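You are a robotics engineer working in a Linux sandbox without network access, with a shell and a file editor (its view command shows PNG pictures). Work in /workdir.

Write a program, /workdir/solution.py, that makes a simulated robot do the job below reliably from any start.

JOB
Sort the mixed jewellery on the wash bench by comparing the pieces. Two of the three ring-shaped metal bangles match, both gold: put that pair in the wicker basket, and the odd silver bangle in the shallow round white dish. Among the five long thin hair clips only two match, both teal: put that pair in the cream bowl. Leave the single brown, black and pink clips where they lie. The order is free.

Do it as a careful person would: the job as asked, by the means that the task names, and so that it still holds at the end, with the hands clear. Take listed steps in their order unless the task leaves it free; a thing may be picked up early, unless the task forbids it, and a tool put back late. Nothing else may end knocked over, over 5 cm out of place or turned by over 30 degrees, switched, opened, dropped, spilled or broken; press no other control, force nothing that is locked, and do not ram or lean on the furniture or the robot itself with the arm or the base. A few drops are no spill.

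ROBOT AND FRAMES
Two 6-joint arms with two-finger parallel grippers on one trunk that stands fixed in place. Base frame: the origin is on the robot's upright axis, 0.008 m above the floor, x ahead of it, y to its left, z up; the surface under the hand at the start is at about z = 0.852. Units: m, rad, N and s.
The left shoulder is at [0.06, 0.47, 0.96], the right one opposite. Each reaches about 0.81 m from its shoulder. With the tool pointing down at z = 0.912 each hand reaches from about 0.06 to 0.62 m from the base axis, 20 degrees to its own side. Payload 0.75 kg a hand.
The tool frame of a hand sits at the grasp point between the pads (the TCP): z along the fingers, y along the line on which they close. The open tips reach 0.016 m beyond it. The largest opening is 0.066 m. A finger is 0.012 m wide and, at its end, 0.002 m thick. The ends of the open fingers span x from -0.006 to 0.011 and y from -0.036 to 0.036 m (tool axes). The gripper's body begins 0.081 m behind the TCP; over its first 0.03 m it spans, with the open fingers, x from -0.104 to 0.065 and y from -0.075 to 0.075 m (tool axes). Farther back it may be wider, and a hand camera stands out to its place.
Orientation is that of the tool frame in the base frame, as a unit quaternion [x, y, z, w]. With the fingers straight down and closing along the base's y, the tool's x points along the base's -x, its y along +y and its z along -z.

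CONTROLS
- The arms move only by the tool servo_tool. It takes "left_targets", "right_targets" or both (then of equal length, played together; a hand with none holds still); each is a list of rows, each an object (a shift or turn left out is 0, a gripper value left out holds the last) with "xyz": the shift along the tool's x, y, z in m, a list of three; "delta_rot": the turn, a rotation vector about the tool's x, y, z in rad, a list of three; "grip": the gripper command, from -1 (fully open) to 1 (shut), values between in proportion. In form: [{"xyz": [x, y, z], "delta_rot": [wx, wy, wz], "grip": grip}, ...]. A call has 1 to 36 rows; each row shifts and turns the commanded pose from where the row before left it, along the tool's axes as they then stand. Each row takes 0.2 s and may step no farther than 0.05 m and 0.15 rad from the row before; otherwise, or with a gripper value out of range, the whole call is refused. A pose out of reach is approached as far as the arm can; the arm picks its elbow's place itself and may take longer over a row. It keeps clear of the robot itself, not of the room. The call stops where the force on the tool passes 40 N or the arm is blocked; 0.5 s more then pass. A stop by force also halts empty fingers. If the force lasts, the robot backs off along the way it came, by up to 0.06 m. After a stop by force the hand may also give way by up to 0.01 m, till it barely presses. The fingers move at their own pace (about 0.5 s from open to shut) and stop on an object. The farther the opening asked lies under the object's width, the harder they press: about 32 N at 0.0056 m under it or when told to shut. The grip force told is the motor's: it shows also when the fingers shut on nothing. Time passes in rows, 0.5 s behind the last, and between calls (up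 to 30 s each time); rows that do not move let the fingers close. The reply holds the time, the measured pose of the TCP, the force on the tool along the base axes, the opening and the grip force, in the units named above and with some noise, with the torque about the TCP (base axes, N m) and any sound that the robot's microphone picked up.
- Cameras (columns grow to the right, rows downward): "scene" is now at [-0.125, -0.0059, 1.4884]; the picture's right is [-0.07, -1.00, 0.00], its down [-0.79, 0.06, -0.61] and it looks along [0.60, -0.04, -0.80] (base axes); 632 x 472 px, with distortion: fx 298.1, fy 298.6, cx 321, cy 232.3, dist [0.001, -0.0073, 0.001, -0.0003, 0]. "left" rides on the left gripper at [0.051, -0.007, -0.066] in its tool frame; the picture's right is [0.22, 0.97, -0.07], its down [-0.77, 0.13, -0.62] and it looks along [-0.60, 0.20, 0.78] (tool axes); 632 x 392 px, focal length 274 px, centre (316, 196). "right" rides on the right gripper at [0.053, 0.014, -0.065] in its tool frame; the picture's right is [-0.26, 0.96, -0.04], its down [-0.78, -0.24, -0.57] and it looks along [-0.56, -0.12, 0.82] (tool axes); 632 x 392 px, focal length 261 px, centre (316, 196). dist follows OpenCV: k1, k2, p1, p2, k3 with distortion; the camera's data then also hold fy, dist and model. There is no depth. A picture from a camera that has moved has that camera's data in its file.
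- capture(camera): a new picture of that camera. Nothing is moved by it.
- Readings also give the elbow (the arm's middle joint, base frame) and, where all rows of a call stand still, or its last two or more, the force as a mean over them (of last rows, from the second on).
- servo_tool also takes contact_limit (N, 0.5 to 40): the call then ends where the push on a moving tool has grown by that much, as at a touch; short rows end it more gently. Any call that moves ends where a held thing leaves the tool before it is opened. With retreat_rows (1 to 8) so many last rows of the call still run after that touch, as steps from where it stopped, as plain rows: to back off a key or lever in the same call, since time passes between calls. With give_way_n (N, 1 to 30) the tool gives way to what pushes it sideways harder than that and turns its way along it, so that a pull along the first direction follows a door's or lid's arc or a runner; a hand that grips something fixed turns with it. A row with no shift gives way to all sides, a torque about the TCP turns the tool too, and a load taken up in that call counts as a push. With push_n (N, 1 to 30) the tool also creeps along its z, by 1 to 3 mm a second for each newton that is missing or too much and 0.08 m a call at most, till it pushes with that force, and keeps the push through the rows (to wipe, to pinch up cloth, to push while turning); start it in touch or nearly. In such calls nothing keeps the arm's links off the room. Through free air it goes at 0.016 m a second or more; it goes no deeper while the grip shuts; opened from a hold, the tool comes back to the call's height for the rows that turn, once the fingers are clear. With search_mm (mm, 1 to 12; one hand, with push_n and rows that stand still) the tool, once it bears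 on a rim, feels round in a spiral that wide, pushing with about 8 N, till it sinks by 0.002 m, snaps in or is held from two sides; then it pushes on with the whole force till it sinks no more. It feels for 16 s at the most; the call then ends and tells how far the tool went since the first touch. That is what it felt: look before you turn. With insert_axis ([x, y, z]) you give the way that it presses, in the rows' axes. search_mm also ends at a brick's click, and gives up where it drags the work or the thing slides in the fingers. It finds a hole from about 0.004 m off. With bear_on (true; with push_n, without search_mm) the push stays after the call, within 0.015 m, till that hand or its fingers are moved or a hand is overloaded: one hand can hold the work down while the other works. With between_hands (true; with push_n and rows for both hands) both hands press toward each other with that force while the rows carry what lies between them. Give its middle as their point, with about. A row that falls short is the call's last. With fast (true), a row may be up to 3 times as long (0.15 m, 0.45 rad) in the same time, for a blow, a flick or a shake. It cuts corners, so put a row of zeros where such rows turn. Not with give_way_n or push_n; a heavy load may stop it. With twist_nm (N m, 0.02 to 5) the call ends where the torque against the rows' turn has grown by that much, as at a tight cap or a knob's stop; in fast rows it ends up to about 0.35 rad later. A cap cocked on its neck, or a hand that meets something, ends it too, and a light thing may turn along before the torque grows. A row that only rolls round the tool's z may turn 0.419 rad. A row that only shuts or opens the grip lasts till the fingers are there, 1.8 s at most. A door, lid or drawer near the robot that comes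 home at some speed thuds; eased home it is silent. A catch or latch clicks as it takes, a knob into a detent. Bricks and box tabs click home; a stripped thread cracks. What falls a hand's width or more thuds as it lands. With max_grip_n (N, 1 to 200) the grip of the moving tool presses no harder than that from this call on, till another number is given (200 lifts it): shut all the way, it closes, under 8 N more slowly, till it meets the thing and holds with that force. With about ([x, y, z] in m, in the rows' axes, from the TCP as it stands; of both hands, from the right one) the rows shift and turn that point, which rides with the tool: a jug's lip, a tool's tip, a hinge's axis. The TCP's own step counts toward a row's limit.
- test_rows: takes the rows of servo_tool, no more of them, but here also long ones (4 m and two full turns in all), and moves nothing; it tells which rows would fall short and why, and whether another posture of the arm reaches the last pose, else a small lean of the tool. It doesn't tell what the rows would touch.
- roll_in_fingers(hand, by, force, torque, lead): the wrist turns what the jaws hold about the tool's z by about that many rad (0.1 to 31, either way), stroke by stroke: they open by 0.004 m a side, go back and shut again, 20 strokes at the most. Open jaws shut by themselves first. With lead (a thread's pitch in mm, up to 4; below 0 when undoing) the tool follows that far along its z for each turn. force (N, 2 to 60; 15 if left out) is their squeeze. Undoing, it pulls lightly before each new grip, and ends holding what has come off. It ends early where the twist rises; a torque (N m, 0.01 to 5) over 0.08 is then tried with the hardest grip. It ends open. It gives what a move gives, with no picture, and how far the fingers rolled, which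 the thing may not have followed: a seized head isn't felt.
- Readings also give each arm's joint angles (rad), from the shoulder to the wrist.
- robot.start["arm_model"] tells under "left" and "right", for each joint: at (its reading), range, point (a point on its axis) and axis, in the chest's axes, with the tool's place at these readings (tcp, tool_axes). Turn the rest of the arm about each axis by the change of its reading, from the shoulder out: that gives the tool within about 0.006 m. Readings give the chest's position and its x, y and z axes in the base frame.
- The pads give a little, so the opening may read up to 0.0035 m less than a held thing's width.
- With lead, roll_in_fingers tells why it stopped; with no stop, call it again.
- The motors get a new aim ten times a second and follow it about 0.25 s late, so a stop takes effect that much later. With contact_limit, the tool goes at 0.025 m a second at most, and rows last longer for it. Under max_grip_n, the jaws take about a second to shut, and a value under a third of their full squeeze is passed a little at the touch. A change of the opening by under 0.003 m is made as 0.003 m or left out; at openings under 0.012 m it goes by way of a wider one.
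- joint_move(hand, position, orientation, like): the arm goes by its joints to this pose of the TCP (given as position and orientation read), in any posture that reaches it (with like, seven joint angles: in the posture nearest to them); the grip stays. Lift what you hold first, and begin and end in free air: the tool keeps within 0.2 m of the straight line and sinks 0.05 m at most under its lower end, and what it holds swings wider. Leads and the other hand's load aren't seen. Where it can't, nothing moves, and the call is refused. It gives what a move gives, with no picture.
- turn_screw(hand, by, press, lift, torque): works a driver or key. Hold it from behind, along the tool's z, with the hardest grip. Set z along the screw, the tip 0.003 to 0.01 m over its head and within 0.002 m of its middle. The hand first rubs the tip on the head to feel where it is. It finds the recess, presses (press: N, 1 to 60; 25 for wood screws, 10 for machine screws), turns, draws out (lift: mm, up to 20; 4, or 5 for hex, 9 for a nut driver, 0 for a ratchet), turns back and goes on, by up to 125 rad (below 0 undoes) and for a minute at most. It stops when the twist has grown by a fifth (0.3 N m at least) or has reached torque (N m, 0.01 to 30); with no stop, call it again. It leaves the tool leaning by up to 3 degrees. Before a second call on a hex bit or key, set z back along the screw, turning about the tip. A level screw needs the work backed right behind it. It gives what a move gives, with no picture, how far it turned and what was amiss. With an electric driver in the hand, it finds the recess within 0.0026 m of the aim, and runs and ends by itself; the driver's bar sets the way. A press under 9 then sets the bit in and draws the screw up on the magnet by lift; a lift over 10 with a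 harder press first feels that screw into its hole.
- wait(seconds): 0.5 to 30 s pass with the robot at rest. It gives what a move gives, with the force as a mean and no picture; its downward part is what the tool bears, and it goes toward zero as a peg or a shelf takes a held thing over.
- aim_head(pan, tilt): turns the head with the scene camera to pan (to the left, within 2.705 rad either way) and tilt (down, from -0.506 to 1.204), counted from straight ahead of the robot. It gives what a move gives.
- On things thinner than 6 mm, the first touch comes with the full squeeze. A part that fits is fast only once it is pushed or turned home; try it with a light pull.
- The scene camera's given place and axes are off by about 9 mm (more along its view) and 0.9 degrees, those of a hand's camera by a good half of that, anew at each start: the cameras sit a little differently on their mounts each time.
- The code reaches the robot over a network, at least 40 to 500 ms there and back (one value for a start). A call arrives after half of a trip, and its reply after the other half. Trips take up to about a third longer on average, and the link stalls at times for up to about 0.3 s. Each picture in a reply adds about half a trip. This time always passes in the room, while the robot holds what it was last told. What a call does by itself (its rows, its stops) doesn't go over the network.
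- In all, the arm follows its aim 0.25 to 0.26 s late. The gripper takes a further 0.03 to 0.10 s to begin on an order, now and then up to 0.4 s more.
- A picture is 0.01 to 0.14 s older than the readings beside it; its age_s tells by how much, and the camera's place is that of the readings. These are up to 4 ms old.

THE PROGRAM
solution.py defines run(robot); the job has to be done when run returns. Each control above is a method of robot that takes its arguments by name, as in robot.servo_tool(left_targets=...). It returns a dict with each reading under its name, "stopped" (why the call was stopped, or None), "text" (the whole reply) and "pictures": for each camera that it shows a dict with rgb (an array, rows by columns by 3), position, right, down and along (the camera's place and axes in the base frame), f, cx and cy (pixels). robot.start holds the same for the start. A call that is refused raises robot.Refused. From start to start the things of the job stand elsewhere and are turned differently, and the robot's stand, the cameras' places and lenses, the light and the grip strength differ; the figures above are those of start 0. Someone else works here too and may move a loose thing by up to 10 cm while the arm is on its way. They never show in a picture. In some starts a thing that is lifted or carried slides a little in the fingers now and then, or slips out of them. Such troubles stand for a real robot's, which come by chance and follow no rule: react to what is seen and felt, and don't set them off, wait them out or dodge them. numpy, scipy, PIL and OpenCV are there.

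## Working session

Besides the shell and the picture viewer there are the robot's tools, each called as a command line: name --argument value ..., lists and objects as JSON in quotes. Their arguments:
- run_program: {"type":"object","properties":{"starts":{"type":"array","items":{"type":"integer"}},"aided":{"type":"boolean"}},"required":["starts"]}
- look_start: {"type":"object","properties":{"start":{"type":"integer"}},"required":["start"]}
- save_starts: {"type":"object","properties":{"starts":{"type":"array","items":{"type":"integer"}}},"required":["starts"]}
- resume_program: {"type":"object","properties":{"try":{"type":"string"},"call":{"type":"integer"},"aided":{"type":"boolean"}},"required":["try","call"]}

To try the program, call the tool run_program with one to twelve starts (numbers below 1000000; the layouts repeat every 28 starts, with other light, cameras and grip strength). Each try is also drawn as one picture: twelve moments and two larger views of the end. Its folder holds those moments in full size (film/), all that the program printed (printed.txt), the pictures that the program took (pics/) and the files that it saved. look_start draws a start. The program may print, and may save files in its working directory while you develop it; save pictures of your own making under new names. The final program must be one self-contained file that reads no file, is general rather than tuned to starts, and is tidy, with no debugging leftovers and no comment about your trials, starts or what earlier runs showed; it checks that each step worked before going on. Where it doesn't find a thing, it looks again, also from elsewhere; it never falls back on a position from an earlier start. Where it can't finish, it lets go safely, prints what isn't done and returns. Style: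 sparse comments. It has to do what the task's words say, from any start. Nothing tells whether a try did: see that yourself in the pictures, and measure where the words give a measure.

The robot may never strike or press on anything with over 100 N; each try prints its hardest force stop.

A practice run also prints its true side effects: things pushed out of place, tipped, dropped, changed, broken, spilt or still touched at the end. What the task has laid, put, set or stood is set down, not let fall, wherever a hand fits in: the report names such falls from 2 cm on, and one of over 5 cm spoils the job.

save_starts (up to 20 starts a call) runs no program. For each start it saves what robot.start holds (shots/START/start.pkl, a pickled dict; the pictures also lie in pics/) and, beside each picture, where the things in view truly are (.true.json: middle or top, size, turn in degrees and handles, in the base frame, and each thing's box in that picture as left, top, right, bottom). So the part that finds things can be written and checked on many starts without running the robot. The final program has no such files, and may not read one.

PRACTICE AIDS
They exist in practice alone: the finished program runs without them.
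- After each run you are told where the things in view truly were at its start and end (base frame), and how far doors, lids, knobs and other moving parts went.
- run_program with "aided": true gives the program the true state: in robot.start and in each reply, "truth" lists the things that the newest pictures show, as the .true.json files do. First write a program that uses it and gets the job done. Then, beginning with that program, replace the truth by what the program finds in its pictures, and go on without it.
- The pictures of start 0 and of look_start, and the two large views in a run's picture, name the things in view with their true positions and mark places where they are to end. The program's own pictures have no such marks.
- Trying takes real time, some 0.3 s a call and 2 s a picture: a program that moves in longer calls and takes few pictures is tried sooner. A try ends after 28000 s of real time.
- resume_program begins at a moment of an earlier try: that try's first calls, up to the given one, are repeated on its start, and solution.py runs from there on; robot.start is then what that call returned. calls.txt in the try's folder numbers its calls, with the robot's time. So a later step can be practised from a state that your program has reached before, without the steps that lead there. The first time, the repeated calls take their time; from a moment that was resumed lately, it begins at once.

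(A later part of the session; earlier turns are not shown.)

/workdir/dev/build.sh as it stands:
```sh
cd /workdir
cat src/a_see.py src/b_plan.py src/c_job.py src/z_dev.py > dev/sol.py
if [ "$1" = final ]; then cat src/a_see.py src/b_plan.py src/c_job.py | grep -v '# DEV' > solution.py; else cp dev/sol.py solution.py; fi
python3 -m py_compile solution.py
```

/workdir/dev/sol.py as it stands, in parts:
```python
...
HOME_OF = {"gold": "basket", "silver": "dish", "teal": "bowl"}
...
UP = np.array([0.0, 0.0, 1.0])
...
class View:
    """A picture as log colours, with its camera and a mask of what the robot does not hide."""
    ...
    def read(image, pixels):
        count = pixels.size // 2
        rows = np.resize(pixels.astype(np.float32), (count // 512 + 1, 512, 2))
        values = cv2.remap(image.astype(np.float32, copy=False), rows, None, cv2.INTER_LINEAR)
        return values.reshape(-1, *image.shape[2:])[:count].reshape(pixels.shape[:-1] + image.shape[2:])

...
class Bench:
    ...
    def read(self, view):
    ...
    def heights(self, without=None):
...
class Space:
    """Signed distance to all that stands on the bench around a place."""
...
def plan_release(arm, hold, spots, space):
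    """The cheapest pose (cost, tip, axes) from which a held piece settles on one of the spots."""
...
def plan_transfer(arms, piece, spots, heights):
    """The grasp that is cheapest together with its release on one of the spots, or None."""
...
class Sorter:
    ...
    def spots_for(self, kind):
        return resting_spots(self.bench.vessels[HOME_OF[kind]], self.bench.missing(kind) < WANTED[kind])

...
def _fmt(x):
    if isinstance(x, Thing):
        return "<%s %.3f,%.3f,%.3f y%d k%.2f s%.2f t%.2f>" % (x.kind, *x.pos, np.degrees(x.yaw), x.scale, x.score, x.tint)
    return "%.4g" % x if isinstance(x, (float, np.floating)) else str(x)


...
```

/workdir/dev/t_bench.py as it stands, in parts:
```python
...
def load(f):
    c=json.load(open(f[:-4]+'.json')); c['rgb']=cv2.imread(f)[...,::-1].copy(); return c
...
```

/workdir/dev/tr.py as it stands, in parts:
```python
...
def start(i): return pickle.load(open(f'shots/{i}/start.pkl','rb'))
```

```bash
cd /workdir && cat src/b_plan.py
```

```text
HOVER = 0.028
STAND_OFF = 0.08


@dataclass
class Hold:
    """How a piece sits in the hand: its pose seen from the fingertips, in tool axes."""
    kind: str
    pitch: float
    offset: np.ndarray

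    def points(self):
        return outline(Thing(self.kind, np.zeros(3))) @ (turn(1, self.pitch) @ DOWN).T + self.offset


@dataclass
class Grasp:
    arm: "Arm"
    tip: np.ndarray  # in the piece's frame, as are the axes
    axes: np.ndarray
    opening: float
    hold: Hold
    cost: float

    def pose(self, piece):
        return piece.pos + turn(2, piece.yaw) @ self.tip, turn(2, piece.yaw) @ self.axes


class Space:
    """Signed distance to all that stands on the bench around a place."""

    def __init__(self, heights, middle):
        points = patch(middle * [1, 1, 0], 0.2, CELL)
        heights = heights[cell_of(points)]
        solid = np.where(heights > FLOOR + 0.001, heights, -1)[..., None] > CELL * np.arange(64)
        solid[0, 0, 0] = True
        self.corner = points[0, 0]
        self.field = CELL * np.where(solid, 0.5 - ndimage.distance_transform_edt(solid),
                                     ndimage.distance_transform_edt(~solid) - 0.5).astype(np.float32)

    def clearance(self, tips, axes, points):
        index = (tips[:, :, None] + axes @ points.T - self.corner[:, None]) / CELL
        return ndimage.map_coordinates(self.field, index.swapaxes(0, 1), order=1, cval=0.1).min(1)


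def crowding(clearance):
    return (np.maximum(0, 0.012 - clearance) / 0.006) ** 2 + 0.4 * np.maximum(0, 1 - clearance / 0.03)


def tool_axes(yaw, pitch, roll):
    """Fingers down, pitched about their closing line (camera underneath) and rolled across it."""
    return turn(2, yaw) @ DOWN @ turn(0, roll) @ turn(1, -pitch)


def stand_off(tip, axes):
    return tip - STAND_OFF * axes[..., 2] + 0.012 * UP


def plan_release(arm, hold, spots, space):
    """The cheapest pose (cost, tip, axes) from which a held piece settles on one of the spots."""
    ring = hold.kind != "teal"
    yaw, slope, roll, lift, spot = lattice(
        np.radians(np.arange(0, 360, 15)), np.radians([0, -8, 8]), np.radians([0, -8, 8, -16, 16]),
        [0.002, 0.006, 0.010, 0.014, 0.020], np.arange(len(spots))).T
    axes = tool_axes(yaw, hold.pitch + slope, roll)
    fall = lift + (RING_OUT * np.hypot(slope, roll) if ring else 0.3 * CLIP_LENGTH * np.abs(slope))
    tips = spots[spot.astype(int)] + UP * fall[:, None] - axes @ hold.offset
    cost = arm.strain(tips + HOVER * UP, axes) + (fall / 0.009) ** 2 + (np.hypot(slope, roll) / 0.4) ** 2
    body, piece = arm.body(release_opening(hold.kind)), hold.points()
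    best = (np.inf, None, None)
    order = np.argsort(cost)
    for batch in np.array_split(order, len(order) // 400 + 1):
        if cost[batch[0]] >= best[0]:
            break
        room = np.minimum(space.clearance(tips[batch], axes[batch], body),
                          space.clearance(tips[batch], axes[batch], piece) + 0.006)
        total = cost[batch] + crowding(room)
        if total.min() < best[0]:
            best = (total.min(), tips[batch[total.argmin()]], axes[batch[total.argmin()]])
    return best


def grasp_options(arm, piece, space):
    """The cheapest grasp for each way of holding a piece: a bangle by its wall, a clip across its middle."""
    ring = piece.kind != "teal"
    yaw, roll = lattice(np.radians(np.arange(0, 360, 15 if ring else 180)), np.radians([0, -8, 8, -16, 16, -24, 24])).T
    offsets = lattice([0], [-RING_MID, RING_MID], [0]) if ring else lattice([0, -0.01, 0.01, -0.02, 0.02, -0.03, 0.03], [0], [0])
    frame = turn(2, piece.yaw)
    options = []
    for offset, pitch in itertools.product(offsets, np.radians([0, -10, 10, -20, 20, 28, 35, 41, 47])):
        axes = tool_axes(yaw, pitch + 0 * yaw, roll)
        # A pitched finger bears on a bangle's wall behind its tip.
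        to_piece = offset - [0.008 * np.sin(pitch) * ring, 0, 0]
        corner = 0.005 * abs(np.sin(pitch))
        grasps = []
        for opening in ((0.026, 0.020) if ring else (0.032, 0.023)):
            rise = corner + (opening / 2 + 0.002) * np.abs(np.sin(roll))
            lateral = np.outer((rise - 0.006) * np.tan(roll), [0, 1, 0])
            tips = (turn(2, yaw) @ (lateral - to_piece)[..., None])[..., 0] + UP * rise[:, None]
            placed, turned, body = piece.pos + tips @ frame.T, frame @ axes, arm.body(opening)
            room = np.min([space.clearance(at, turned, body)
                           for at in (placed, placed + HOVER * UP, stand_off(placed, turned))], 0)
            room = np.minimum(room, placed[:, 2] + (turned[:, 2] @ body[body[:, 2] < -0.06].T).min(1))
            cost = (arm.strain(placed + HOVER * UP, turned) + crowding(room) + (pitch / 0.65) ** 2 + (roll / 0.3) ** 2
                    + (offset[0] / 0.025) ** 2 + 0.5 * (opening < 0.025))
            hold = Hold(piece.kind, pitch, turn(1, pitch) @ DOWN @ (to_piece - UP * corner))
            grasps.append(Grasp(arm, tips[cost.argmin()], axes[cost.argmin()], opening, hold, cost.min()))
        options.append(min(grasps, key=lambda grasp: grasp.cost))
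    return [grasp for grasp in options if np.isfinite(grasp.cost)]


def plan_transfer(arms, piece, spots, heights):
    """The grasp that is cheapest together with its release on one of the spots, or None."""
    here, there = Space(heights, piece.pos), Space(heights, spots.mean(0))
    options = [grasp for arm in arms for grasp in grasp_options(arm, piece, here)]
    best = None
    for grasp in sorted(options, key=lambda grasp: grasp.cost):
        if best and grasp.cost >= best.cost:
            break
        grasp.cost += plan_release(grasp.arm, grasp.hold, spots, there)[0]
        if grasp.cost < (best.cost if best else np.inf):
            best = grasp
    return best


def release_opening(kind):
    return 0.020 if kind == "teal" else 0.014


def resting_spots(vessel, occupied):
    """Where a piece may come to rest in a vessel; the first of a pair leaves room for the second."""
    if vessel.kind == "basket":
        local = lattice(np.array([-0.044, 0.044]) * vessel.scale, [0, -0.012, 0.012], [FLOOR])
        return vessel.pos + local @ turn(2, vessel.yaw).T
    if vessel.kind == "bowl":
        return vessel.pos + UP * CLIP_IN_BOWL + (circle(6) * 0.011 if occupied else np.zeros((1, 3)))
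    return vessel.pos[None] + UP * FLOOR


class Blocked(Exception):
    """A move ended before its goal."""


class Arm:
    """One arm, moved by the point between its fingertips, in the bench frame."""

    def __init__(self, robot, side, origin):
        self.robot, self.side, self.origin = robot, side, origin
        model = robot.start["arm_model"][side]
        shoulder, elbow, wrist = np.array(model["point"])[[1, 3, 5]]
        self.shoulder = shoulder + robot.start["chest position"]
        self.span = np.linalg.norm(elbow - shoulder) + np.linalg.norm(wrist - elbow)
        self.hand = np.linalg.norm(model["tcp"] - wrist) + TIP[2]
        self.note(robot.start)
        self.aim = (self.tcp, self.axes)
        camera = View(robot.start["pictures"][side], 0)
        self.camera_axes = camera.axes @ self.axes
        self.camera_pos = (camera.pos - self.tcp) @ self.axes
        self.camera_shift = np.zeros(3)
        self.hold = None
        self.parked = False

    def note(self, reply):
        self.tcp = np.array(reply[self.side + "_position"])
        self.axes = Rotation.from_quat(reply[self.side + "_orientation"]).as_matrix()
        self.opening = reply[self.side + "_opening"]
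        self.push = reply[self.side + "_wrist_force"][2]

    @property
    def tip(self):
        return self.tcp + self.axes @ TIP - self.origin

    @property
    def aimed_tip(self):
        return self.aim[0] + self.aim[1] @ TIP - self.origin

    def body(self, opening):
        """Points on the hand's surface in tool axes, seen from between the fingertips."""
        parts = []
        for back in (0, 0.007, 0.014, 0.022, 0.031, 0.042, 0.054, 0.07):
            width, thickness = min(0.005 + 0.36 * back, 0.026), min(0.002 + 0.45 * back, 0.027)
            parts.append(lattice([-width, 0, width], np.array([-1, 1]) * (opening / 2 + thickness), [-back]))
            parts.append(lattice([-width, width], np.array([-1, 1]) * (opening / 2 + 0.08 * back), [-back]))
        camera = self.camera_pos + self.camera_shift - 0.009 * self.camera_axes[2] - TIP
        parts += [lattice([-0.023, 0.02], np.linspace(-0.075, 0.075, 7), [-0.092]),
                  lattice([-0.035, 0.032], np.linspace(-0.075, 0.075, 5), [-0.118]),
                  lattice([-0.11, -0.085, -0.06], [-0.025, 0.025], [-0.112]),
                  lattice([-0.035, 0.035], [-0.035, 0.035], [-0.16, -0.21]),
                  camera + lattice(*[[-0.009, 0.009]] * 3) @ self.camera_axes]
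        return np.vstack(parts)

    def to_wrist(self, tips, axes):
        return tips + self.origin - self.hand * axes[..., 2] - self.shoulder

    def strain(self, tips, axes):
        """Cost of poses for the arm: it grows toward the joints' limits and is infinite beyond."""
        wrist = self.to_wrist(tips, axes)
        stretch = np.linalg.norm(wrist, axis=1)
        heading = np.arctan2(wrist[:, 1], wrist[:, 0])
        slope = np.arcsin(wrist[:, 2] / stretch) - np.arccos(np.minimum(stretch / self.span, 1))
        forearm = (turn(2, heading) @ turn(1, -slope))[..., 0]
        bend = np.arccos(np.clip((forearm * axes[..., 2]).sum(1), -1, 1))
        hinge = np.cross(forearm, axes[..., 2])
        twist = np.abs(np.arctan2((hinge * axes[..., 0]).sum(1), (hinge * axes[..., 1]).sum(1)))
        able = (stretch < self.span - 0.008) & (bend > 0.3) & (bend < 2.1) & (twist < 2.7)
        return np.where(able, (np.maximum(0, stretch - self.span + 0.04) / 0.025) ** 2 + 0.08 * twist ** 2, np.inf)

    def coordinates(self, tip, axes):
        """A pose as tip, lean and yaw, with the yaw on the side that the wrist can turn to."""
        hinge = np.cross(-UP, axes[:, 2])
        lean = hinge * np.arccos(np.clip(-axes[2, 2], -1, 1)) / max(np.linalg.norm(hinge), 1e-9)
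        level = Rotation.from_rotvec(-lean).as_matrix() @ axes @ DOWN
        wrist = self.to_wrist(tip, axes)
        heading = np.arctan2(wrist[1], wrist[0])
        return np.r_[tip, lean, heading + wrap(np.arctan2(level[1, 0], level[0, 0]) - heading)]

    def within_reach(self, tip, axes):
        wrist = self.to_wrist(tip, axes)
        farthest = np.sqrt(max((self.span - 0.004) ** 2 - wrist[2] ** 2, 0.01))
        return tip - wrist * [1, 1, 0] * max(0.0, 1 - farthest / np.hypot(*wrist[:2]))

    def send(self, poses, opening=None):
        rows = []
        for tip, axes in poses:
            tcp = tip + self.origin - axes @ TIP
            spin = Rotation.from_matrix(self.aim[1].T @ axes).as_rotvec()
            count = int(max(np.linalg.norm(tcp - self.aim[0]) / 0.045, np.linalg.norm(spin) / 0.148)) + 1
            for k in range(count):
                facing = self.aim[1] @ Rotation.from_rotvec(spin * k / count).as_matrix()
                rows.append({"xyz": ((tcp - self.aim[0]) @ facing / count).tolist(), "delta_rot": (spin / count).tolist()})
            self.aim = (tcp, axes)
        if opening is not None:
            rows = [dict(row, grip=float(np.clip(1 - 2 * opening / FULL_OPEN, -1, 1))) for row in rows]
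        self.parked = False
        for first in range(0, len(rows), 36):
            reply = self.robot.servo_tool(**{self.side + "_targets": rows[first:first + 36]})
            self.note(reply)
            if reply["stopped"]:
                self.aim = (self.tcp, self.axes)
                raise Blocked(reply["stopped"])

    def move(self, tip, axes, opening=None, over=None, step=0.03):
        """Goes straight to a pose, or, given a height map, over whatever stands in the way."""
        start, end = self.coordinates(self.aimed_tip, self.aim[1]), self.coordinates(tip, axes)
        count = int(max(np.linalg.norm((end - start)[:3]) / step, np.linalg.norm((end - start)[3:]) / 0.13)) + 1
        path = np.linspace(start, end, count + 1)
        tips, turns = path[:, :3], Rotation.from_rotvec(path[:, 3:6]).as_matrix() @ turn(2, path[:, 6]) @ DOWN
        poses = list(zip(tips, turns))[1:]
        if over is not None:
            body = self.body(max(self.opening, opening or 0))
            points = tips[:, None] + np.vstack([body, self.hold.points() if self.hold else body]) @ turns.swapaxes(1, 2)
            lift = (cv2.dilate(over, disc(0.012 / CELL))[cell_of(points)] + 0.028 - points[..., 2]).max(1)
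            lift = np.maximum(ndimage.maximum_filter1d(lift, 3), 0)
            if lift.any():
                poses = list(zip(tips + UP * lift[:, None], turns)) + poses[-1:]
        self.send([(self.within_reach(*pose), pose[1]) for pose in poses], opening)

    def shift(self, by, opening=None):
        self.send([(self.aimed_tip + by, self.aim[1])], opening)

    def centre(self, tip):
        """Works off the sideways lag of the soft joints."""
        for _ in range(3):
            error = (tip - self.tip) * [1, 1, 0]
            if np.linalg.norm(error) < 0.0015 or apart(self.aimed_tip + error, tip) > 0.02:
                break
            self.shift(error)

    def lower(self, tip, beyond):
        """Steps down to a place, or as far beyond it, and ends bearing lightly on whatever it meets."""
        stalled, free_push = 0.0, None
        for _ in range(30):
            height = self.tip[2]
            if height < tip[2] - beyond + 0.001:
                break
            step = float(np.clip(height - tip[2] - 0.005, 0.0025, 0.008))
            drift = np.clip(0.6 * (tip - self.tip) * [1, 1, 0], -0.002, 0.002) * (stalled == 0)
            self.shift(drift - UP * step)
            sunk = height - self.tip[2]
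            if sunk > 0.5 * step and (free_push is None or self.push < free_push + 6):
                stalled, free_push = 0.0, self.push
                continue
            stalled += max(step - sunk, 0.001)
            if free_push is None:
                met = stalled > 0.018 or self.push > 22
            else:
                met = stalled > 0.008 or self.push - free_push > (3 if stalled > 0.0035 else 9)
            if met:
                self.shift(UP * 0.8 * stalled)
                return True
        return False

    def grip(self, opening, sink=0.0):
        self.send([(self.aimed_tip - UP * sink * part, self.aim[1]) for part in (0, 1, 1)], opening)

    def look(self):
        """A hand camera picture in the bench frame, with the fingers masked."""
        picture = self.robot.capture(camera=self.side)["pictures"][self.side]
        view = View(picture, self.axes @ self.camera_shift - self.origin)
        self.tcp = np.array(picture["position"]) - self.axes @ self.camera_pos
        view.hide([self.tcp - self.origin + ((FINGER + [0, self.opening / 2, 0]) * [1, side, 1]) @ self.axes.T
                   for side in (1, -1)], 4)
        return view

    def calibrate(self):
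        """Finds how the hand camera really sits from where it sees the open fingers."""
        best = 0.0
        for _ in range(3):
            self.grip(FULL_OPEN)
            view = View(self.robot.capture(camera=self.side)["pictures"][self.side], 0)
            shift, score = camera_error(view, self.tcp, self.axes, self.opening)
            dev("calibrate", self.side, shift, score)  # DEV
            if score > best:
                best, self.camera_shift, self.camera_pos = score, shift, (view.pos - self.tcp) @ self.axes
            if score > 0.4:
                break
            self.shift(np.array([-0.025, 0.0, 0.0]))
```

```bash
cd /workdir && cat src/c_job.py src/z_dev.py
```

```text
class Sorter:
    def __init__(self, robot):
        self.robot = robot
        self.origin = UP * NOMINAL_BENCH_Z
        self.arms = [Arm(robot, side, self.origin) for side in ("left", "right")]
        self.bench = Bench()
        self.failures = []

    def run(self):
        self.robot.aim_head(pan=0.0, tilt=0.85)
        for arm in self.arms:
            self.park(arm)
            arm.calibrate()
            arm.parked = True
        for _ in range(24):
            try:
                self.survey()
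                piece = self.next_piece() or self.search()
                if not piece:
                    break
                if not self.transfer(piece):
                    self.failures.append(piece.pos)
            except Blocked as reason:
                print("A move ended early:", reason)
                self.recover()

    def park(self, arm):
        if not arm.parked:
            tip = np.array([0.25, 0.45 * np.sign(arm.shoulder[1]), 0.21]) - self.origin * [1, 1, 0]
            arm.move(tip, DOWN, None if arm.hold else FULL_OPEN, over=self.bench.heights(), step=0.04)
            arm.parked = True

    def scene(self):
        view = View(self.robot.capture(camera="scene")["pictures"]["scene"], -UP * NOMINAL_BENCH_Z)
        for arm in self.arms:
            if not arm.parked:
                body = arm.body(arm.opening)
                parts = [body[body[:, 2] > -0.071], body[body[:, 2] < -0.069]] + ([arm.hold.points()] if arm.hold else [])
                view.hide([arm.tip + part @ arm.axes.T for part in parts], 3)
        return view

    def survey(self):
        for arm in self.arms:
            self.park(arm)
        for pan, tilt in ((0.25, 0.95), (-0.25, 0.75), (0.0, 0.85)):
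            self.bench.read(self.scene())
            if len(self.bench.vessels) == 3:
                break
            self.robot.aim_head(pan=pan, tilt=tilt)
        dev("survey", *self.bench.vessels.values(), *self.bench.loose)  # DEV

    def setbacks(self, piece):
        return sum(apart(piece.pos, place) < 0.025 for place in self.failures)

    def next_piece(self):
        pieces = [piece for piece in self.bench.loose
                  if HOME_OF[piece.kind] in self.bench.vessels and self.setbacks(piece) < 4 and self.bench.missing(piece.kind)]
        return min(pieces, default=None,
                   key=lambda piece: (self.setbacks(piece) // 2, ["gold", "teal", "silver"].index(piece.kind), -piece.score))

    def search(self):
        """Looks with the hands where the scene camera sees badly, till a piece that is still missing shows."""
        vessels = self.bench.vessels
        spots = [vessels[kind].pos + [ahead, 0, 0] for kind, ahead in (("bowl", 0.085), ("basket", 0.14)) if kind in vessels]
        spots += [vessel.pos for vessel in vessels.values()] + list(lattice([0.33, 0.48], [-0.4, -0.2, 0.25, 0.45], [0.0]))
        for spot in spots:
            if not any(self.bench.missing(kind) and HOME_OF[kind] in vessels for kind in WANTED):
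                break
            view = self.look_down_on(spot)
            area = patch(spot, 0.13, CELL)
            found = [ring for ring in find_rings(view, area, 0.01) if ring.score > 0.5]
            found += [clip for clip in find_clips(view, area) if clip.score > 0.45 and not self.bench.stands_up(view, clip)]
            dev("search", spot, *found)  # DEV
            self.bench.loose += [piece for piece in found
                                 if not self.bench.is_home(piece) and not nearest(self.bench.loose, piece.pos, 0.025)]
            if self.next_piece():
                break
        return self.next_piece()

    def look_down_on(self, spot):
        """A hand camera picture of a place, from as steeply above as an arm can get."""
        yaw, pitch = np.radians(lattice(np.arange(0, 360, 20), np.arange(-50, 31, 10))).T
        axes = tool_axes(yaw, pitch, 0 * yaw)
        sight = axes @ [-0.3, 0, 0.954]
        options = []
        for arm in self.arms:
            tips = spot + sight * 0.23 / sight[:, 2:] - axes @ (arm.camera_pos - TIP)
            cost = arm.strain(tips, axes) + 10 * (1 + sight[:, 2])
            options.append((cost.min(), arm, tips[cost.argmin()], axes[cost.argmin()]))
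        _, arm, tip, axes = min(options, key=lambda option: option[0])
        self.clear_way(arm)
        arm.move(tip, axes, FULL_OPEN, over=self.bench.heights())
        return arm.look()

    def clear_way(self, arm):
        for other in self.arms:
            if other is not arm:
                self.park(other)

    def spots_for(self, kind):
        return resting_spots(self.bench.vessels[HOME_OF[kind]], self.bench.missing(kind) < WANTED[kind])

    def transfer(self, piece):
        grasp = self.approach(piece)
        return bool(grasp) and self.pick(piece, grasp) and self.place(grasp.arm)

    @staticmethod
    def spot(view, piece, reach, depth=0.0):
        """The piece as a picture shows it near its expected place, or None."""
        area = patch(piece.pos, reach, CELL if reach > 0.04 else 0.002)
        if piece.kind == "teal":
            found = [clip for clip in find_clips(view, patch(piece.pos, reach + 0.05, CELL))]
        else:
            found = [ring for ring in find_rings(view, area, depth) if ring.score > 0.4]
        dev("spot", *found)  # DEV
        return min((other for other in found if apart(other.pos, piece.pos) < reach), default=None,
                   key=lambda other: apart(other.pos, piece.pos) - 0.1 * other.score
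                   + 0.05 * abs(wrap(other.yaw - piece.yaw, np.pi)))

    def register(self, piece, seen):
        """Shifts the bench frame so that a thing lies where the hand camera has just seen it."""
        self.origin += seen.pos - piece.pos
        piece.yaw += wrap(seen.yaw - piece.yaw, np.pi)
        dev("register", seen.pos - piece.pos, self.origin)  # DEV

    def approach(self, piece):
        """Brings a hand over a piece and sights it there; gives the grasp, or None."""
        for _ in range(4):
            heights = self.bench.heights(without=piece)
            grasp = plan_transfer(self.arms, piece, self.spots_for(piece.kind), heights)
            if not grasp:
                return None
            arm = grasp.arm
            dev("grasp", piece, arm.side, np.degrees(grasp.hold.pitch), np.degrees(np.arcsin(grasp.axes[2, 1])), grasp.opening, grasp.cost)  # DEV
            self.clear_way(arm)
            tip, axes = grasp.pose(piece)
            arm.move(stand_off(tip, axes), axes, grasp.opening, over=heights)
            seen = self.spot(arm.look(), piece, 0.05, 0.015)
            if not seen:
                return None
            off = apart(seen.pos, piece.pos)
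            if off > 0.012:
                # Either the cameras disagree or the piece has been moved; the scene camera tells which.
                again = self.spot(self.scene(), piece, 0.07)
                if again and apart(again.pos, piece.pos) > 0.008:
                    return None
            self.register(piece, seen)
            if off < 0.012:
                return grasp
        return None

    def pick(self, piece, grasp):
        arm = grasp.arm
        tip, axes = grasp.pose(piece)
        arm.move(tip + HOVER * UP, axes, step=0.02)
        for _ in range(3):
            arm.centre(tip)
            seen = self.spot(arm.look(), piece, 0.02, 0.01)
            if not seen:
                self.withdraw(arm)
                return False
            self.register(piece, seen)
            tip, axes = grasp.pose(piece)
            if apart(tip, arm.tip) < 0.004:
                break
        arm.move(arm.aimed_tip, axes)
        met = arm.lower(tip, 0.015)
        dev("touch", met, arm.tip - tip)  # DEV
        if met and abs(arm.tip[2] - tip[2]) < 0.009:
            self.origin[2] += arm.tip[2] - tip[2]
        width = CLIP_WIDTH if piece.kind == "teal" else RING_OUT - RING_IN
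        arm.grip(0.0, sink=(grasp.opening - width) / 2 * abs(axes[2, 1]))
        dev("shut", arm.opening)  # DEV
        if not 0.3 * width < arm.opening < width + 0.008:
            arm.grip(grasp.opening)
            self.withdraw(arm)
            return False
        arm.hold = grasp.hold
        self.bench.loose.remove(piece)
        self.withdraw(arm)
        return self.holds(arm)

    def holds(self, arm):
        dev("holds", arm.opening)  # DEV
        if arm.hold and arm.opening < 0.0012:
            arm.hold = None
        return bool(arm.hold)

    @staticmethod
    def withdraw(arm):
        tip, axes = arm.aimed_tip, arm.aim[1]
        rise = [tip + UP * height for height in (0.01, 0.022, HOVER + 0.01)]
        back = np.linspace(rise[-1], stand_off(tip, axes) + 0.01 * UP, 4)[1:]
        arm.send([(arm.within_reach(point, axes), axes) for point in rise + list(back)])

    def place(self, arm):
        kind = arm.hold.kind
        for _ in range(4):
            vessel, heights, spots = self.bench.vessels[HOME_OF[kind]], self.bench.heights(), self.spots_for(kind)
            cost, tip, axes = plan_release(arm, arm.hold, spots, Space(heights, spots.mean(0)))
            if tip is None:
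                break
            dev("release", cost, tip + axes @ arm.hold.offset - vessel.pos, np.degrees(np.arcsin(axes[2, :2])))  # DEV
            arm.move(stand_off(tip, axes), axes, over=heights)
            if not self.holds(arm):
                return False
            if self.sight_vessel(arm, vessel):
                arm.move(tip + HOVER * UP, axes, step=0.02)
                arm.centre(tip)
                self.sight_vessel(arm, vessel)
                arm.centre(tip)
                resting = Thing(kind, (tip + axes @ arm.hold.offset) * [1, 1, 0] + UP * spots[0, 2], np.arctan2(-axes[0, 1], axes[1, 1]))
                self.set_down(arm, tip, 0.012 if vessel.kind == "basket" else 0.0)
                return self.confirm(arm, resting)
            self.survey()
        return False

    def sight_vessel(self, arm, vessel):
        """Checks that a vessel still stands where it was seen, and lines up on its rim."""
        if vessel.kind == "basket":
            match = basket_match(self.scene(), np.array([[*vessel.pos[:2], vessel.yaw, vessel.scale]]))[0]
            dev("basket", match, vessel.score)  # DEV
            return match > 0.55 * vessel.score
        view = arm.look()
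        rims = find_rims(view, patch(vessel.pos, 0.03, 0.005), vessel.kind, 2)
        dev("rim", *rims)  # DEV
        seen = nearest(rims[:1], vessel.pos, 0.025)
        if seen:
            self.register(vessel, seen)
        return bool(seen)

    def set_down(self, arm, tip, beyond):
        met = arm.lower(tip, beyond)
        dev("set", met, arm.tip - tip)  # DEV
        kind, arm.hold = arm.hold.kind, None
        arm.grip(release_opening(kind))
        self.withdraw(arm)

    def confirm(self, arm, resting):
        arm.grip(FULL_OPEN)
        seen = self.spot(arm.look(), resting, 0.035, 0.01)
        self.bench.stored.append(resting)
        return True

    def recover(self):
        for arm in self.arms:
            if not arm.parked:
                self.withdraw(arm)
                self.holds(arm)


def run(robot):
    sorter = Sorter(robot)
    sorter.run()


import pickle as _pickle, time as _time
np.set_printoptions(precision=4, suppress=True, linewidth=220)
_LOG, _STATE = [], {"t": 0, "out": None}


def _fmt(x):
    if isinstance(x, Thing):
        return "<%s %.3f,%.3f,%.3f y%d k%.2f s%.2f t%.2f>" % (x.kind, *x.pos, np.degrees(x.yaw), x.scale, x.score, x.tint)
    return "%.4g" % x if isinstance(x, (float, np.floating)) else str(x)


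def dev(*args):
    line = "%6.1f " % _STATE["t"] + " ".join(_fmt(a) for a in args)
    if _STATE["out"]:
        _STATE["out"].write(line + "\n"); _STATE["out"].flush()
    elif _STATE.get("echo"):
        print(line)


class _Spy:
    def __init__(self, robot):
        self.robot, self.start, self.Refused, self.last, self.n = robot, robot.start, robot.Refused, robot.start, 0

    def aim_head(self, **kw):
        return self.robot.aim_head(**kw)

    def servo_tool(self, **kw):
        r = self.last = self.robot.servo_tool(**kw)
        _STATE["t"] = r["t"]
        h = "left" if "left_targets" in kw else "right"
        arm = _STATE["sorter"].arms[h == "right"]
        R = Rotation.from_quat(r[h + "_orientation"]).as_matrix()
        dev("    .", h[0], len(kw[h + "_targets"]), r[h + "_position"] + R @ TIP, "lag", np.round((r[h + "_position"] - arm.aim[0]) * 1000, 1),
            "F", r[h + "_wrist_force"], r[h + "_opening"], "elb", r[h + "_joint angles"][3], r["stopped"] or "")
        return r

    def capture(self, camera):
        r = self.robot.capture(camera=camera)
        s = _STATE["sorter"]
        arm = s.arms[camera == "right"]
        _LOG.append(dict(cam=camera, t=_STATE["t"], truth=r.get("truth"), pic={k: v for k, v in r["pictures"][camera].items() if k != "rgb"},
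                         origin=s.origin.copy(), shift=arm.camera_shift, campos=arm.camera_pos, axes=arm.axes, opening=arm.opening,
                         hold=arm.hold and dict(arm.hold.__dict__), parked=[a.parked for a in s.arms]))
        near = [t for t in r.get("truth") or [] if t["name"] in ("bangle", "hair clip", "salts bowl", "spare soap dish") and "centre" in t
                and camera != "scene" and np.linalg.norm((t["centre"] - arm.tcp)[:2]) < 0.11]
        dev("  pic", len(_LOG) - 1, camera, *["{%s %.3f,%.3f,%.3f y%d t%d}" % (t["name"][-4:], *(np.r_[t["centre"][:2], t["foot_top_z"][0]] - s.origin), t["yaw"], t["tilt"]) for t in near])
        return r


_run, _init = run, Sorter.__init__


def _spy_init(self, robot):
    _STATE["sorter"] = self
    _init(self, robot)


Sorter.__init__ = _spy_init


def run(robot):
    _STATE["out"] = open("dev.txt", "w")
    try:
        _run(_Spy(robot))
    finally:
        _pickle.dump(_LOG, open("log.pkl", "wb"))
```

```bash
cd /workdir && cat dev/t_bench.py dev/tr.py dev/mont.py && python3 -c "
import json;print(json.dumps(json.load(open('shots/0/pics/000_scene.true.json')))[:2500])"; ls shots/0 shots/0/pics; python3 -c "
import pickle
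L=pickle.load(open('runs/006_start56/log.pkl','rb'))
print(L[3][1]['truth'][0])
print(L[3][2].keys())"
```

```text
import sys,glob,time,json; sys.path[:0]=['dev']
from tr import *; from mont import *
from sol import *; import sol
def load(f):
    c=json.load(open(f[:-4]+'.json')); c['rgb']=cv2.imread(f)[...,::-1].copy(); return c
def show(c,v,b):
    o=v.at(c['rgb'],GRID).astype('u1')[...,::-1]; H=b.heights()
    h=cv2.applyColorMap(np.clip(np.sqrt(H/.16)*255,0,255).astype('u1'),cv2.COLORMAP_JET); h[~Wood(v).top]//=2
    return [o[225::-1,::-1],h[225::-1,::-1]]
if __name__=='__main__':
    ims=[]
    for f in sys.argv[1:]:
        c=load(f); v=View(c,-UP*.86); b=Bench(); t0=time.time(); b.read(v)
        print(f[:18],'%.1fs'%(time.time()-t0),*[sol._fmt(t) for t in list(b.vessels.values())+b.loose]); ims+=show(c,v,b)
    mont(ims,4,'dev/m0.png')
import json, pickle, numpy as np
def truth(i):
    out=[]
    for c in ('scene','left','right'):
        for t in json.load(open(f'shots/{i}/pics/000_{c}.true.json'))['things']:
            key=(t['name'],tuple(t.get('centre',t.get('top'))))
            if key not in [ (o['name'],tuple(o.get('centre',o.get('top')))) for o in out]:
                t=dict(t); t['cam']=c; out.append(t)
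    return out
def start(i): return pickle.load(open(f'shots/{i}/start.pkl','rb'))
import sys, cv2, numpy as np
def mont(files, cols, out, crop=None, sc=1.0):
    ims=[]
    for f in files:
        im=cv2.imread(f) if isinstance(f,str) else f
        if crop: im=im[crop[1]:crop[3],crop[0]:crop[2]]
        if sc!=1: im=cv2.resize(im,None,fx=sc,fy=sc,interpolation=cv2.INTER_CUBIC if sc>1 else cv2.INTER_AREA)
        im=im.copy()
        if isinstance(f,str): cv2.putText(im,f[-32:],(2,12),0,0.4,(0,0,255),1)
        ims.append(im)
    h=max(i.shape[0] for i in ims); w=max(i.shape[1] for i in ims)
    rows=(len(ims)+cols-1)//cols
    M=np.zeros((rows*h,cols*w,3),np.uint8)
    for k,i in enumerate(ims):
        M[(k//cols)*h:(k//cols)*h+i.shape[0],(k%cols)*w:(k%cols)*w+i.shape[1]]=i
    cv2.imwrite(out,M)
if __name__=='__main__':
    mont(sys.argv[3:],int(sys.argv[2]),sys.argv[1])
{"time_s": 0.0, "things": [{"name": "bangle", "centre": [0.42, 0.227, 0.858], "size": [0.07, 0.07, 0.012], "yaw": -9.0, "tilt": 0, "foot_top_z": [0.852, 0.864], "box": [214, 212, 239, 233]}, {"name": "guest basket", "top": [0.344, 0.047, 0.858], "size": [0.193, 0.134], "yaw": -176.0}, {"name": "bangle", "centre": [0.292, 0.182, 0.858], "size": [0.07, 0.07, 0.012], "yaw": -50.0, "tilt": 0, "foot_top_z": [0.852, 0.864], "box": [224, 248, 252, 272]}, {"name": "hair clip", "centre": [0.316, -0.321, 0.854], "size": [0.091, 0.012, 0.003], "yaw": -97.0, "tilt": 0, "foot_top_z": [0.852, 0.855], "box": [415, 238, 450, 244]}, {"name": "salts bowl", "top": [0.332, -0.147, 0.857], "size": [0.058, 0.058], "yaw": 28.0}, {"name": "hair clip", "centre": [0.388, -0.324, 0.854], "size": [0.091, 0.012, 0.003], "yaw": -82.0, "tilt": 0, "foot_top_z": [0.852, 0.855], "box": [409, 218, 442, 225]}, {"name": "bangle", "centre":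 [0.479, -0.177, 0.858], "size": [0.07, 0.07, 0.012], "yaw": 92.0, "tilt": 0, "foot_top_z": [0.852, 0.864], "box": [357, 190, 380, 208]}, {"name": "spare soap dish", "top": [0.528, -0.011, 0.857], "size": [0.059, 0.059], "yaw": -82.0}, {"name": "hair clip", "centre": [0.241, -0.313, 0.854], "size": [0.091, 0.012, 0.003], "yaw": 177.0, "tilt": 0, "foot_top_z": [0.852, 0.855], "box": [432, 251, 446, 282]}, {"name": "hair clip", "centre": [0.483, 0.365, 0.854], "size": [0.091, 0.012, 0.003], "yaw": -79.0, "tilt": 0, "foot_top_z": [0.852, 0.855], "box": [165, 205, 199, 214]}, {"name": "hair clip", "centre": [0.247, -0.218, 0.854], "size": [0.091, 0.012, 0.003], "yaw": 112.0, "tilt": 0, "foot_top_z": [0.852, 0.855], "box": [383, 260, 416, 275]}, {"name": "guest basket", "centre": [0.344, 0.047, 0.877], "size": [0.217, 0.158, 0.049], "yaw": -176.0, "tilt": 0, "foot_top_z": [0.852, 0.902], "box": [259, 196, 328, 281]}, {"name": "hair clip jaw", "centre": [0.317, -0.318, 0.861], "handles": [[0.321, -0.282, 0.867]], "moves": "turns", "axis": [-0.99, 0.12, 0.0], "pivot": [0.319, -0.303, 0.859], "now": -0.0, "shut_open": [0.0, 19.0], "box": [416, 236, 451, 243]}, {"name": "hair clip jaw", "centre": [0.388, -0.321, 0.861], "handles": [[0.383, -0.285, 0.867]], "moves": "turns", "axis": [-0.99, -0.14, 0.0], "pivot": [0.386, -0.305, 0.859], "now": -0.0, "shut_open": [0.0, 19.0], "box": [410, 215, 442, 222]}, {"name": "salts bowl", "centre": [0.332, -0.147, 0.879], "size": [0.124, 0.121, 0.053], "yaw": 28.0, "tilt": 0, "foot_top_z": [0.852, 0.905], "box": [343, 210, 393, 25
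shots/0:
pics
start.pkl

shots/0/pics:
000_left.json
000_left.png
000_left.true.json
000_right.json
000_right.png
000_right.true.json
000_scene.json
000_scene.png
000_scene.true.json
{'name': 'bangle', 'centre': [0.42, 0.227, 0.858], 'size': [0.07, 0.07, 0.012], 'yaw': -9.0, 'tilt': 0, 'foot_top_z': [0.852, 0.864]}
dict_keys(['stopped', 'text', 't', 'left_position', 'left_orientation', 'left_wrist_force', 'left_mean force', 'left_wrist_torque', 'left_opening', 'left_grasp_force', 'left_joint angles', 'left_elbow', 'right_position', 'right_orientation', 'right_wrist_force', 'right_mean force', 'right_wrist_torque', 'right_opening', 'right_grasp_force', 'right_joint angles', 'right_elbow', "left joints allow a turn about the tool's z of", 'chest position', 'chest axes', 'head pan, tilt', 'truth', 'pictures'])
```

```bash
cd /workdir && cat > dev/t_plan.py <<'E'
import sys,time; sys.path[:0]=['dev']
from tr import *
from sol import *; import sol
class R: pass
for i in map(int,sys.argv[1:]):
    r=R(); r.start=start(i)
    s=Sorter(r); b=s.bench
    v=View(r.start['pictures']['scene'],-UP*.86); t0=time.time(); b.read(v)
    print(i,list(b.vessels),'%.1fs'%(time.time()-t0))
    for p in list(b.loose):
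        if HOME_OF[p.kind] not in b.vessels: continue
        t0=time.time()
        g=plan_transfer(s.arms,p,s.spots_for(p.kind),b.heights(without=p))
        if g:
            c,tip,axes=plan_release(g.arm,g.hold,s.spots_for(p.kind),Space(b.heights(without=p),s.spots_for(p.kind).mean(0)))
            print('   ',sol._fmt(p),g.arm.side,'pitch %d roll %d open %.3f cost %.1f rel %.1f'%(np.degrees(g.hold.pitch),np.degrees(np.arcsin(g.axes[2,1])),g.opening,g.cost-c,c),'%.1fs'%(time.time()-t0))
        else: print('   ',sol._fmt(p),'NONE')
E
sh dev/build.sh; python3 dev/t_plan.py 0 1 3 6 17 19 11 13
```

```text
0 ['basket'] 0.8s
    <gold 0.277,0.169,0.000 y0 k1.00 s0.91 t-0.21> left pitch 0 roll 0 open 0.026 cost 0.0 rel 0.2 0.7s
    <gold 0.401,0.211,0.000 y0 k1.00 s0.73 t-0.27> left pitch 0 roll 0 open 0.026 cost 0.1 rel 0.2 0.7s
1 ['basket'] 0.7s
    <gold 0.325,0.292,0.000 y0 k1.00 s0.93 t-0.58> left pitch 10 roll 0 open 0.026 cost 0.1 rel 0.2 0.7s
    <gold 0.426,0.275,0.000 y0 k1.00 s0.80 t-0.49> left pitch 10 roll 0 open 0.026 cost 0.2 rel 0.2 0.6s
3 ['bowl', 'dish', 'basket'] 0.7s
    <gold 0.279,0.372,0.000 y0 k1.00 s0.92 t-0.41> left pitch 0 roll 0 open 0.026 cost 0.0 rel 0.1 0.6s
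    <gold 0.427,0.318,0.000 y0 k1.00 s0.82 t-0.38> left pitch 0 roll 0 open 0.026 cost 0.0 rel 0.1 0.6s
    <teal 0.394,-0.204,0.000 y95 k1.00 s0.75 t-0.10> right pitch -20 roll 0 open 0.032 cost 0.9 rel 0.6 0.6s
    <teal 0.336,-0.161,0.000 y14 k1.00 s0.73 t-0.09> right pitch 20 roll 15 open 0.032 cost 1.7 rel 0.6 0.7s
6 ['basket'] 0.7s
    <gold 0.279,0.269,0.000 y0 k1.00 s0.91 t-0.39> left pitch 0 roll 0 open 0.026 cost 0.0 rel 0.2 0.7s
    <gold 0.389,0.237,0.000 y0 k1.00 s0.78 t-0.22> left pitch 10 roll 0 open 0.026 cost 0.4 rel 0.2 0.6s
17 ['bowl', 'dish', 'basket'] 0.7s
    <gold 0.346,0.291,0.000 y0 k1.00 s0.91 t-0.40> left pitch 0 roll 0 open 0.026 cost 0.0 rel 0.1 0.7s
    <gold 0.482,0.288,0.000 y0 k1.00 s0.85 t-0.43> left pitch 0 roll 0 open 0.026 cost 0.1 rel 0.1 0.6s
    <silver 0.555,-0.101,0.000 y0 k1.00 s0.69 t0.08> right pitch 47 roll -8 open 0.026 cost 2.2 rel 5.4 0.7s
    <teal 0.360,-0.349,0.000 y114 k1.00 s0.59 t-0.07> right pitch -10 roll 0 open 0.032 cost 0.2 rel 1.3 0.8s
19 ['basket'] 0.6s
    <gold 0.430,0.369,0.000 y0 k1.00 s0.90 t-0.65> left pitch 0 roll 0 open 0.026 cost 0.0 rel 0.1 0.7s
    <gold 0.533,0.319,0.000 y0 k1.00 s0.85 t-0.63> left pitch 0 roll 0 open 0.026 cost 0.1 rel 0.1 0.7s
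11 ['bowl', 'dish', 'basket'] 0.8s
    <gold 0.312,0.287,0.000 y0 k1.00 s0.91 t-0.41> left pitch 0 roll 0 open 0.026 cost 0.0 rel 0.1 0.7s
    <gold 0.451,0.211,0.000 y0 k1.00 s0.78 t-0.46> left pitch -10 roll 0 open 0.026 cost 0.3 rel 0.2 0.6s
    <teal 0.388,-0.301,0.000 y42 k1.00 s0.79 t-0.01> right pitch 20 roll 0 open 0.032 cost 0.3 rel 0.3 0.6s
    <teal 0.535,-0.196,0.000 y27 k1.00 s0.78 t-0.06> right pitch 35 roll -24 open 0.023 cost 18.7 rel 0.8 0.6s
13 ['basket'] 0.8s
    <gold 0.386,0.268,0.000 y0 k1.00 s0.89 t-0.68> left pitch 0 roll 0 open 0.026 cost 0.0 rel 0.2 0.8s
```

run_program --starts '[0]' --aided true

```text
start 0: the program ran to its end; ended at 341 s after 276 calls; force stops 0; side effects: none; picture: runs/007_start0/film.png
truly, at the start (base frame, m): bangle middle [0.42, 0.227, 0.858], turned -9.0 degrees; guest basket top [0.344, 0.047, 0.858], turned -176.0 degrees; bangle middle [0.292, 0.182, 0.858], turned -50.0 degrees; hair clip middle [0.316, -0.321, 0.854], turned -97.0 degrees; salts bowl top [0.332, -0.147, 0.857], turned 28.0 degrees; hair clip middle [0.388, -0.324, 0.854], turned -82.0 degrees; bangle middle [0.479, -0.177, 0.858], turned 92.0 degrees; spare soap dish top [0.528, -0.011, 0.857], turned -82.0 degrees; hair clip middle [0.241, -0.313, 0.854], turned 177.0 degrees; hair clip middle [0.483, 0.365, 0.854], turned -79.0 degrees; hair clip middle [0.247, -0.218, 0.854], turned 112.0 degrees; guest basket middle [0.344, 0.047, 0.877], turned -176.0 degrees; hair clip jaw middle [0.317, -0.318, 0.861], turned to -0.0 degrees (shut 0.0, open 19.0); hair clip jaw middle [0.388, -0.321, 0.861], turned to -0.0 degrees (shut 0.0, open 19.0); salts bowl middle [0.332, -0.147, 0.879], turned 28.0 degrees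; hair clip jaw middle [0.248, -0.221, 0.861], turned to -0.0 degrees (shut 0.0, open 19.0)
truly, at the end (base frame, m): bangle middle [0.42, 0.227, 0.858], turned -9.0 degrees; guest basket top [0.346, 0.049, 0.858], turned -177.0 degrees; bangle middle [0.387, 0.034, 0.864], turned -139.0 degrees; hair clip middle [0.339, -0.135, 0.883], turned 125.0 degrees; salts bowl top [0.331, -0.147, 0.857], turned 28.0 degrees; hair clip middle [0.325, -0.149, 0.877], turned -104.0 degrees; bangle middle [0.479, -0.177, 0.858], turned 92.0 degrees; spare soap dish top [0.528, -0.006, 0.857], turned -82.0 degrees; hair clip middle [0.241, -0.313, 0.854], turned 177.0 degrees; hair clip middle [0.483, 0.365, 0.854], turned -79.0 degrees; hair clip middle [0.247, -0.218, 0.854], turned 112.0 degrees; hair clip jaw middle [0.244, -0.313, 0.861], turned to -0.0 degrees (shut 0.0, open 19.0); hand lotion pump middle [0.545, -0.53, 1.019], slid to -0.0 (shut 0.0, open 0.013); pot lid middle [0.499, -0.369, 0.896], turned -93.0 degrees; hair clip jaw middle [0.248, -0.221, 0.861], turned to -0.0 degrees (shut 0.0, open 19.0); hair clip jaw middle [0.483, 0.368, 0.861], turned to -0.0 degrees (shut 0.0, open 19.0)
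truly, parts that move: hair clip jaw turns from 0 (shut) to 19 (open) degrees: -0 at the start, -0 to -0 on the way, -0 at the end; hair clip jaw turns from 0 (shut) to 19 (open) degrees: -0 at the start, -0 to -0 on the way, -0 at the end; hair clip jaw turns from 0 (shut) to 19 (open) degrees: -0 at the start, -0 to -0 on the way, -0 at the end; hair clip jaw turns from 0 (shut) to 19 (open) degrees: -0 at the start, -0 to -0 on the way, -0 at the end; hand lotion pump slides from 0 (shut) to 13 (open) mm: -0 at the start, -0 to -0 on the way, -0 at the end; hair clip jaw turns from 0 (shut) to 19 (open) degrees: -0 at the start, -0 to -0 on the way, -0 at the end; soap blanks drawer slides from 0 (shut) to 328 (open) mm: 0 at the start, 0 to 0 on the way, 0 at the end; hair clip jaw turns from 0 (shut) to 19 (open) degrees: -0 at the start, -0 to -0 on the way, -0 at the end
```

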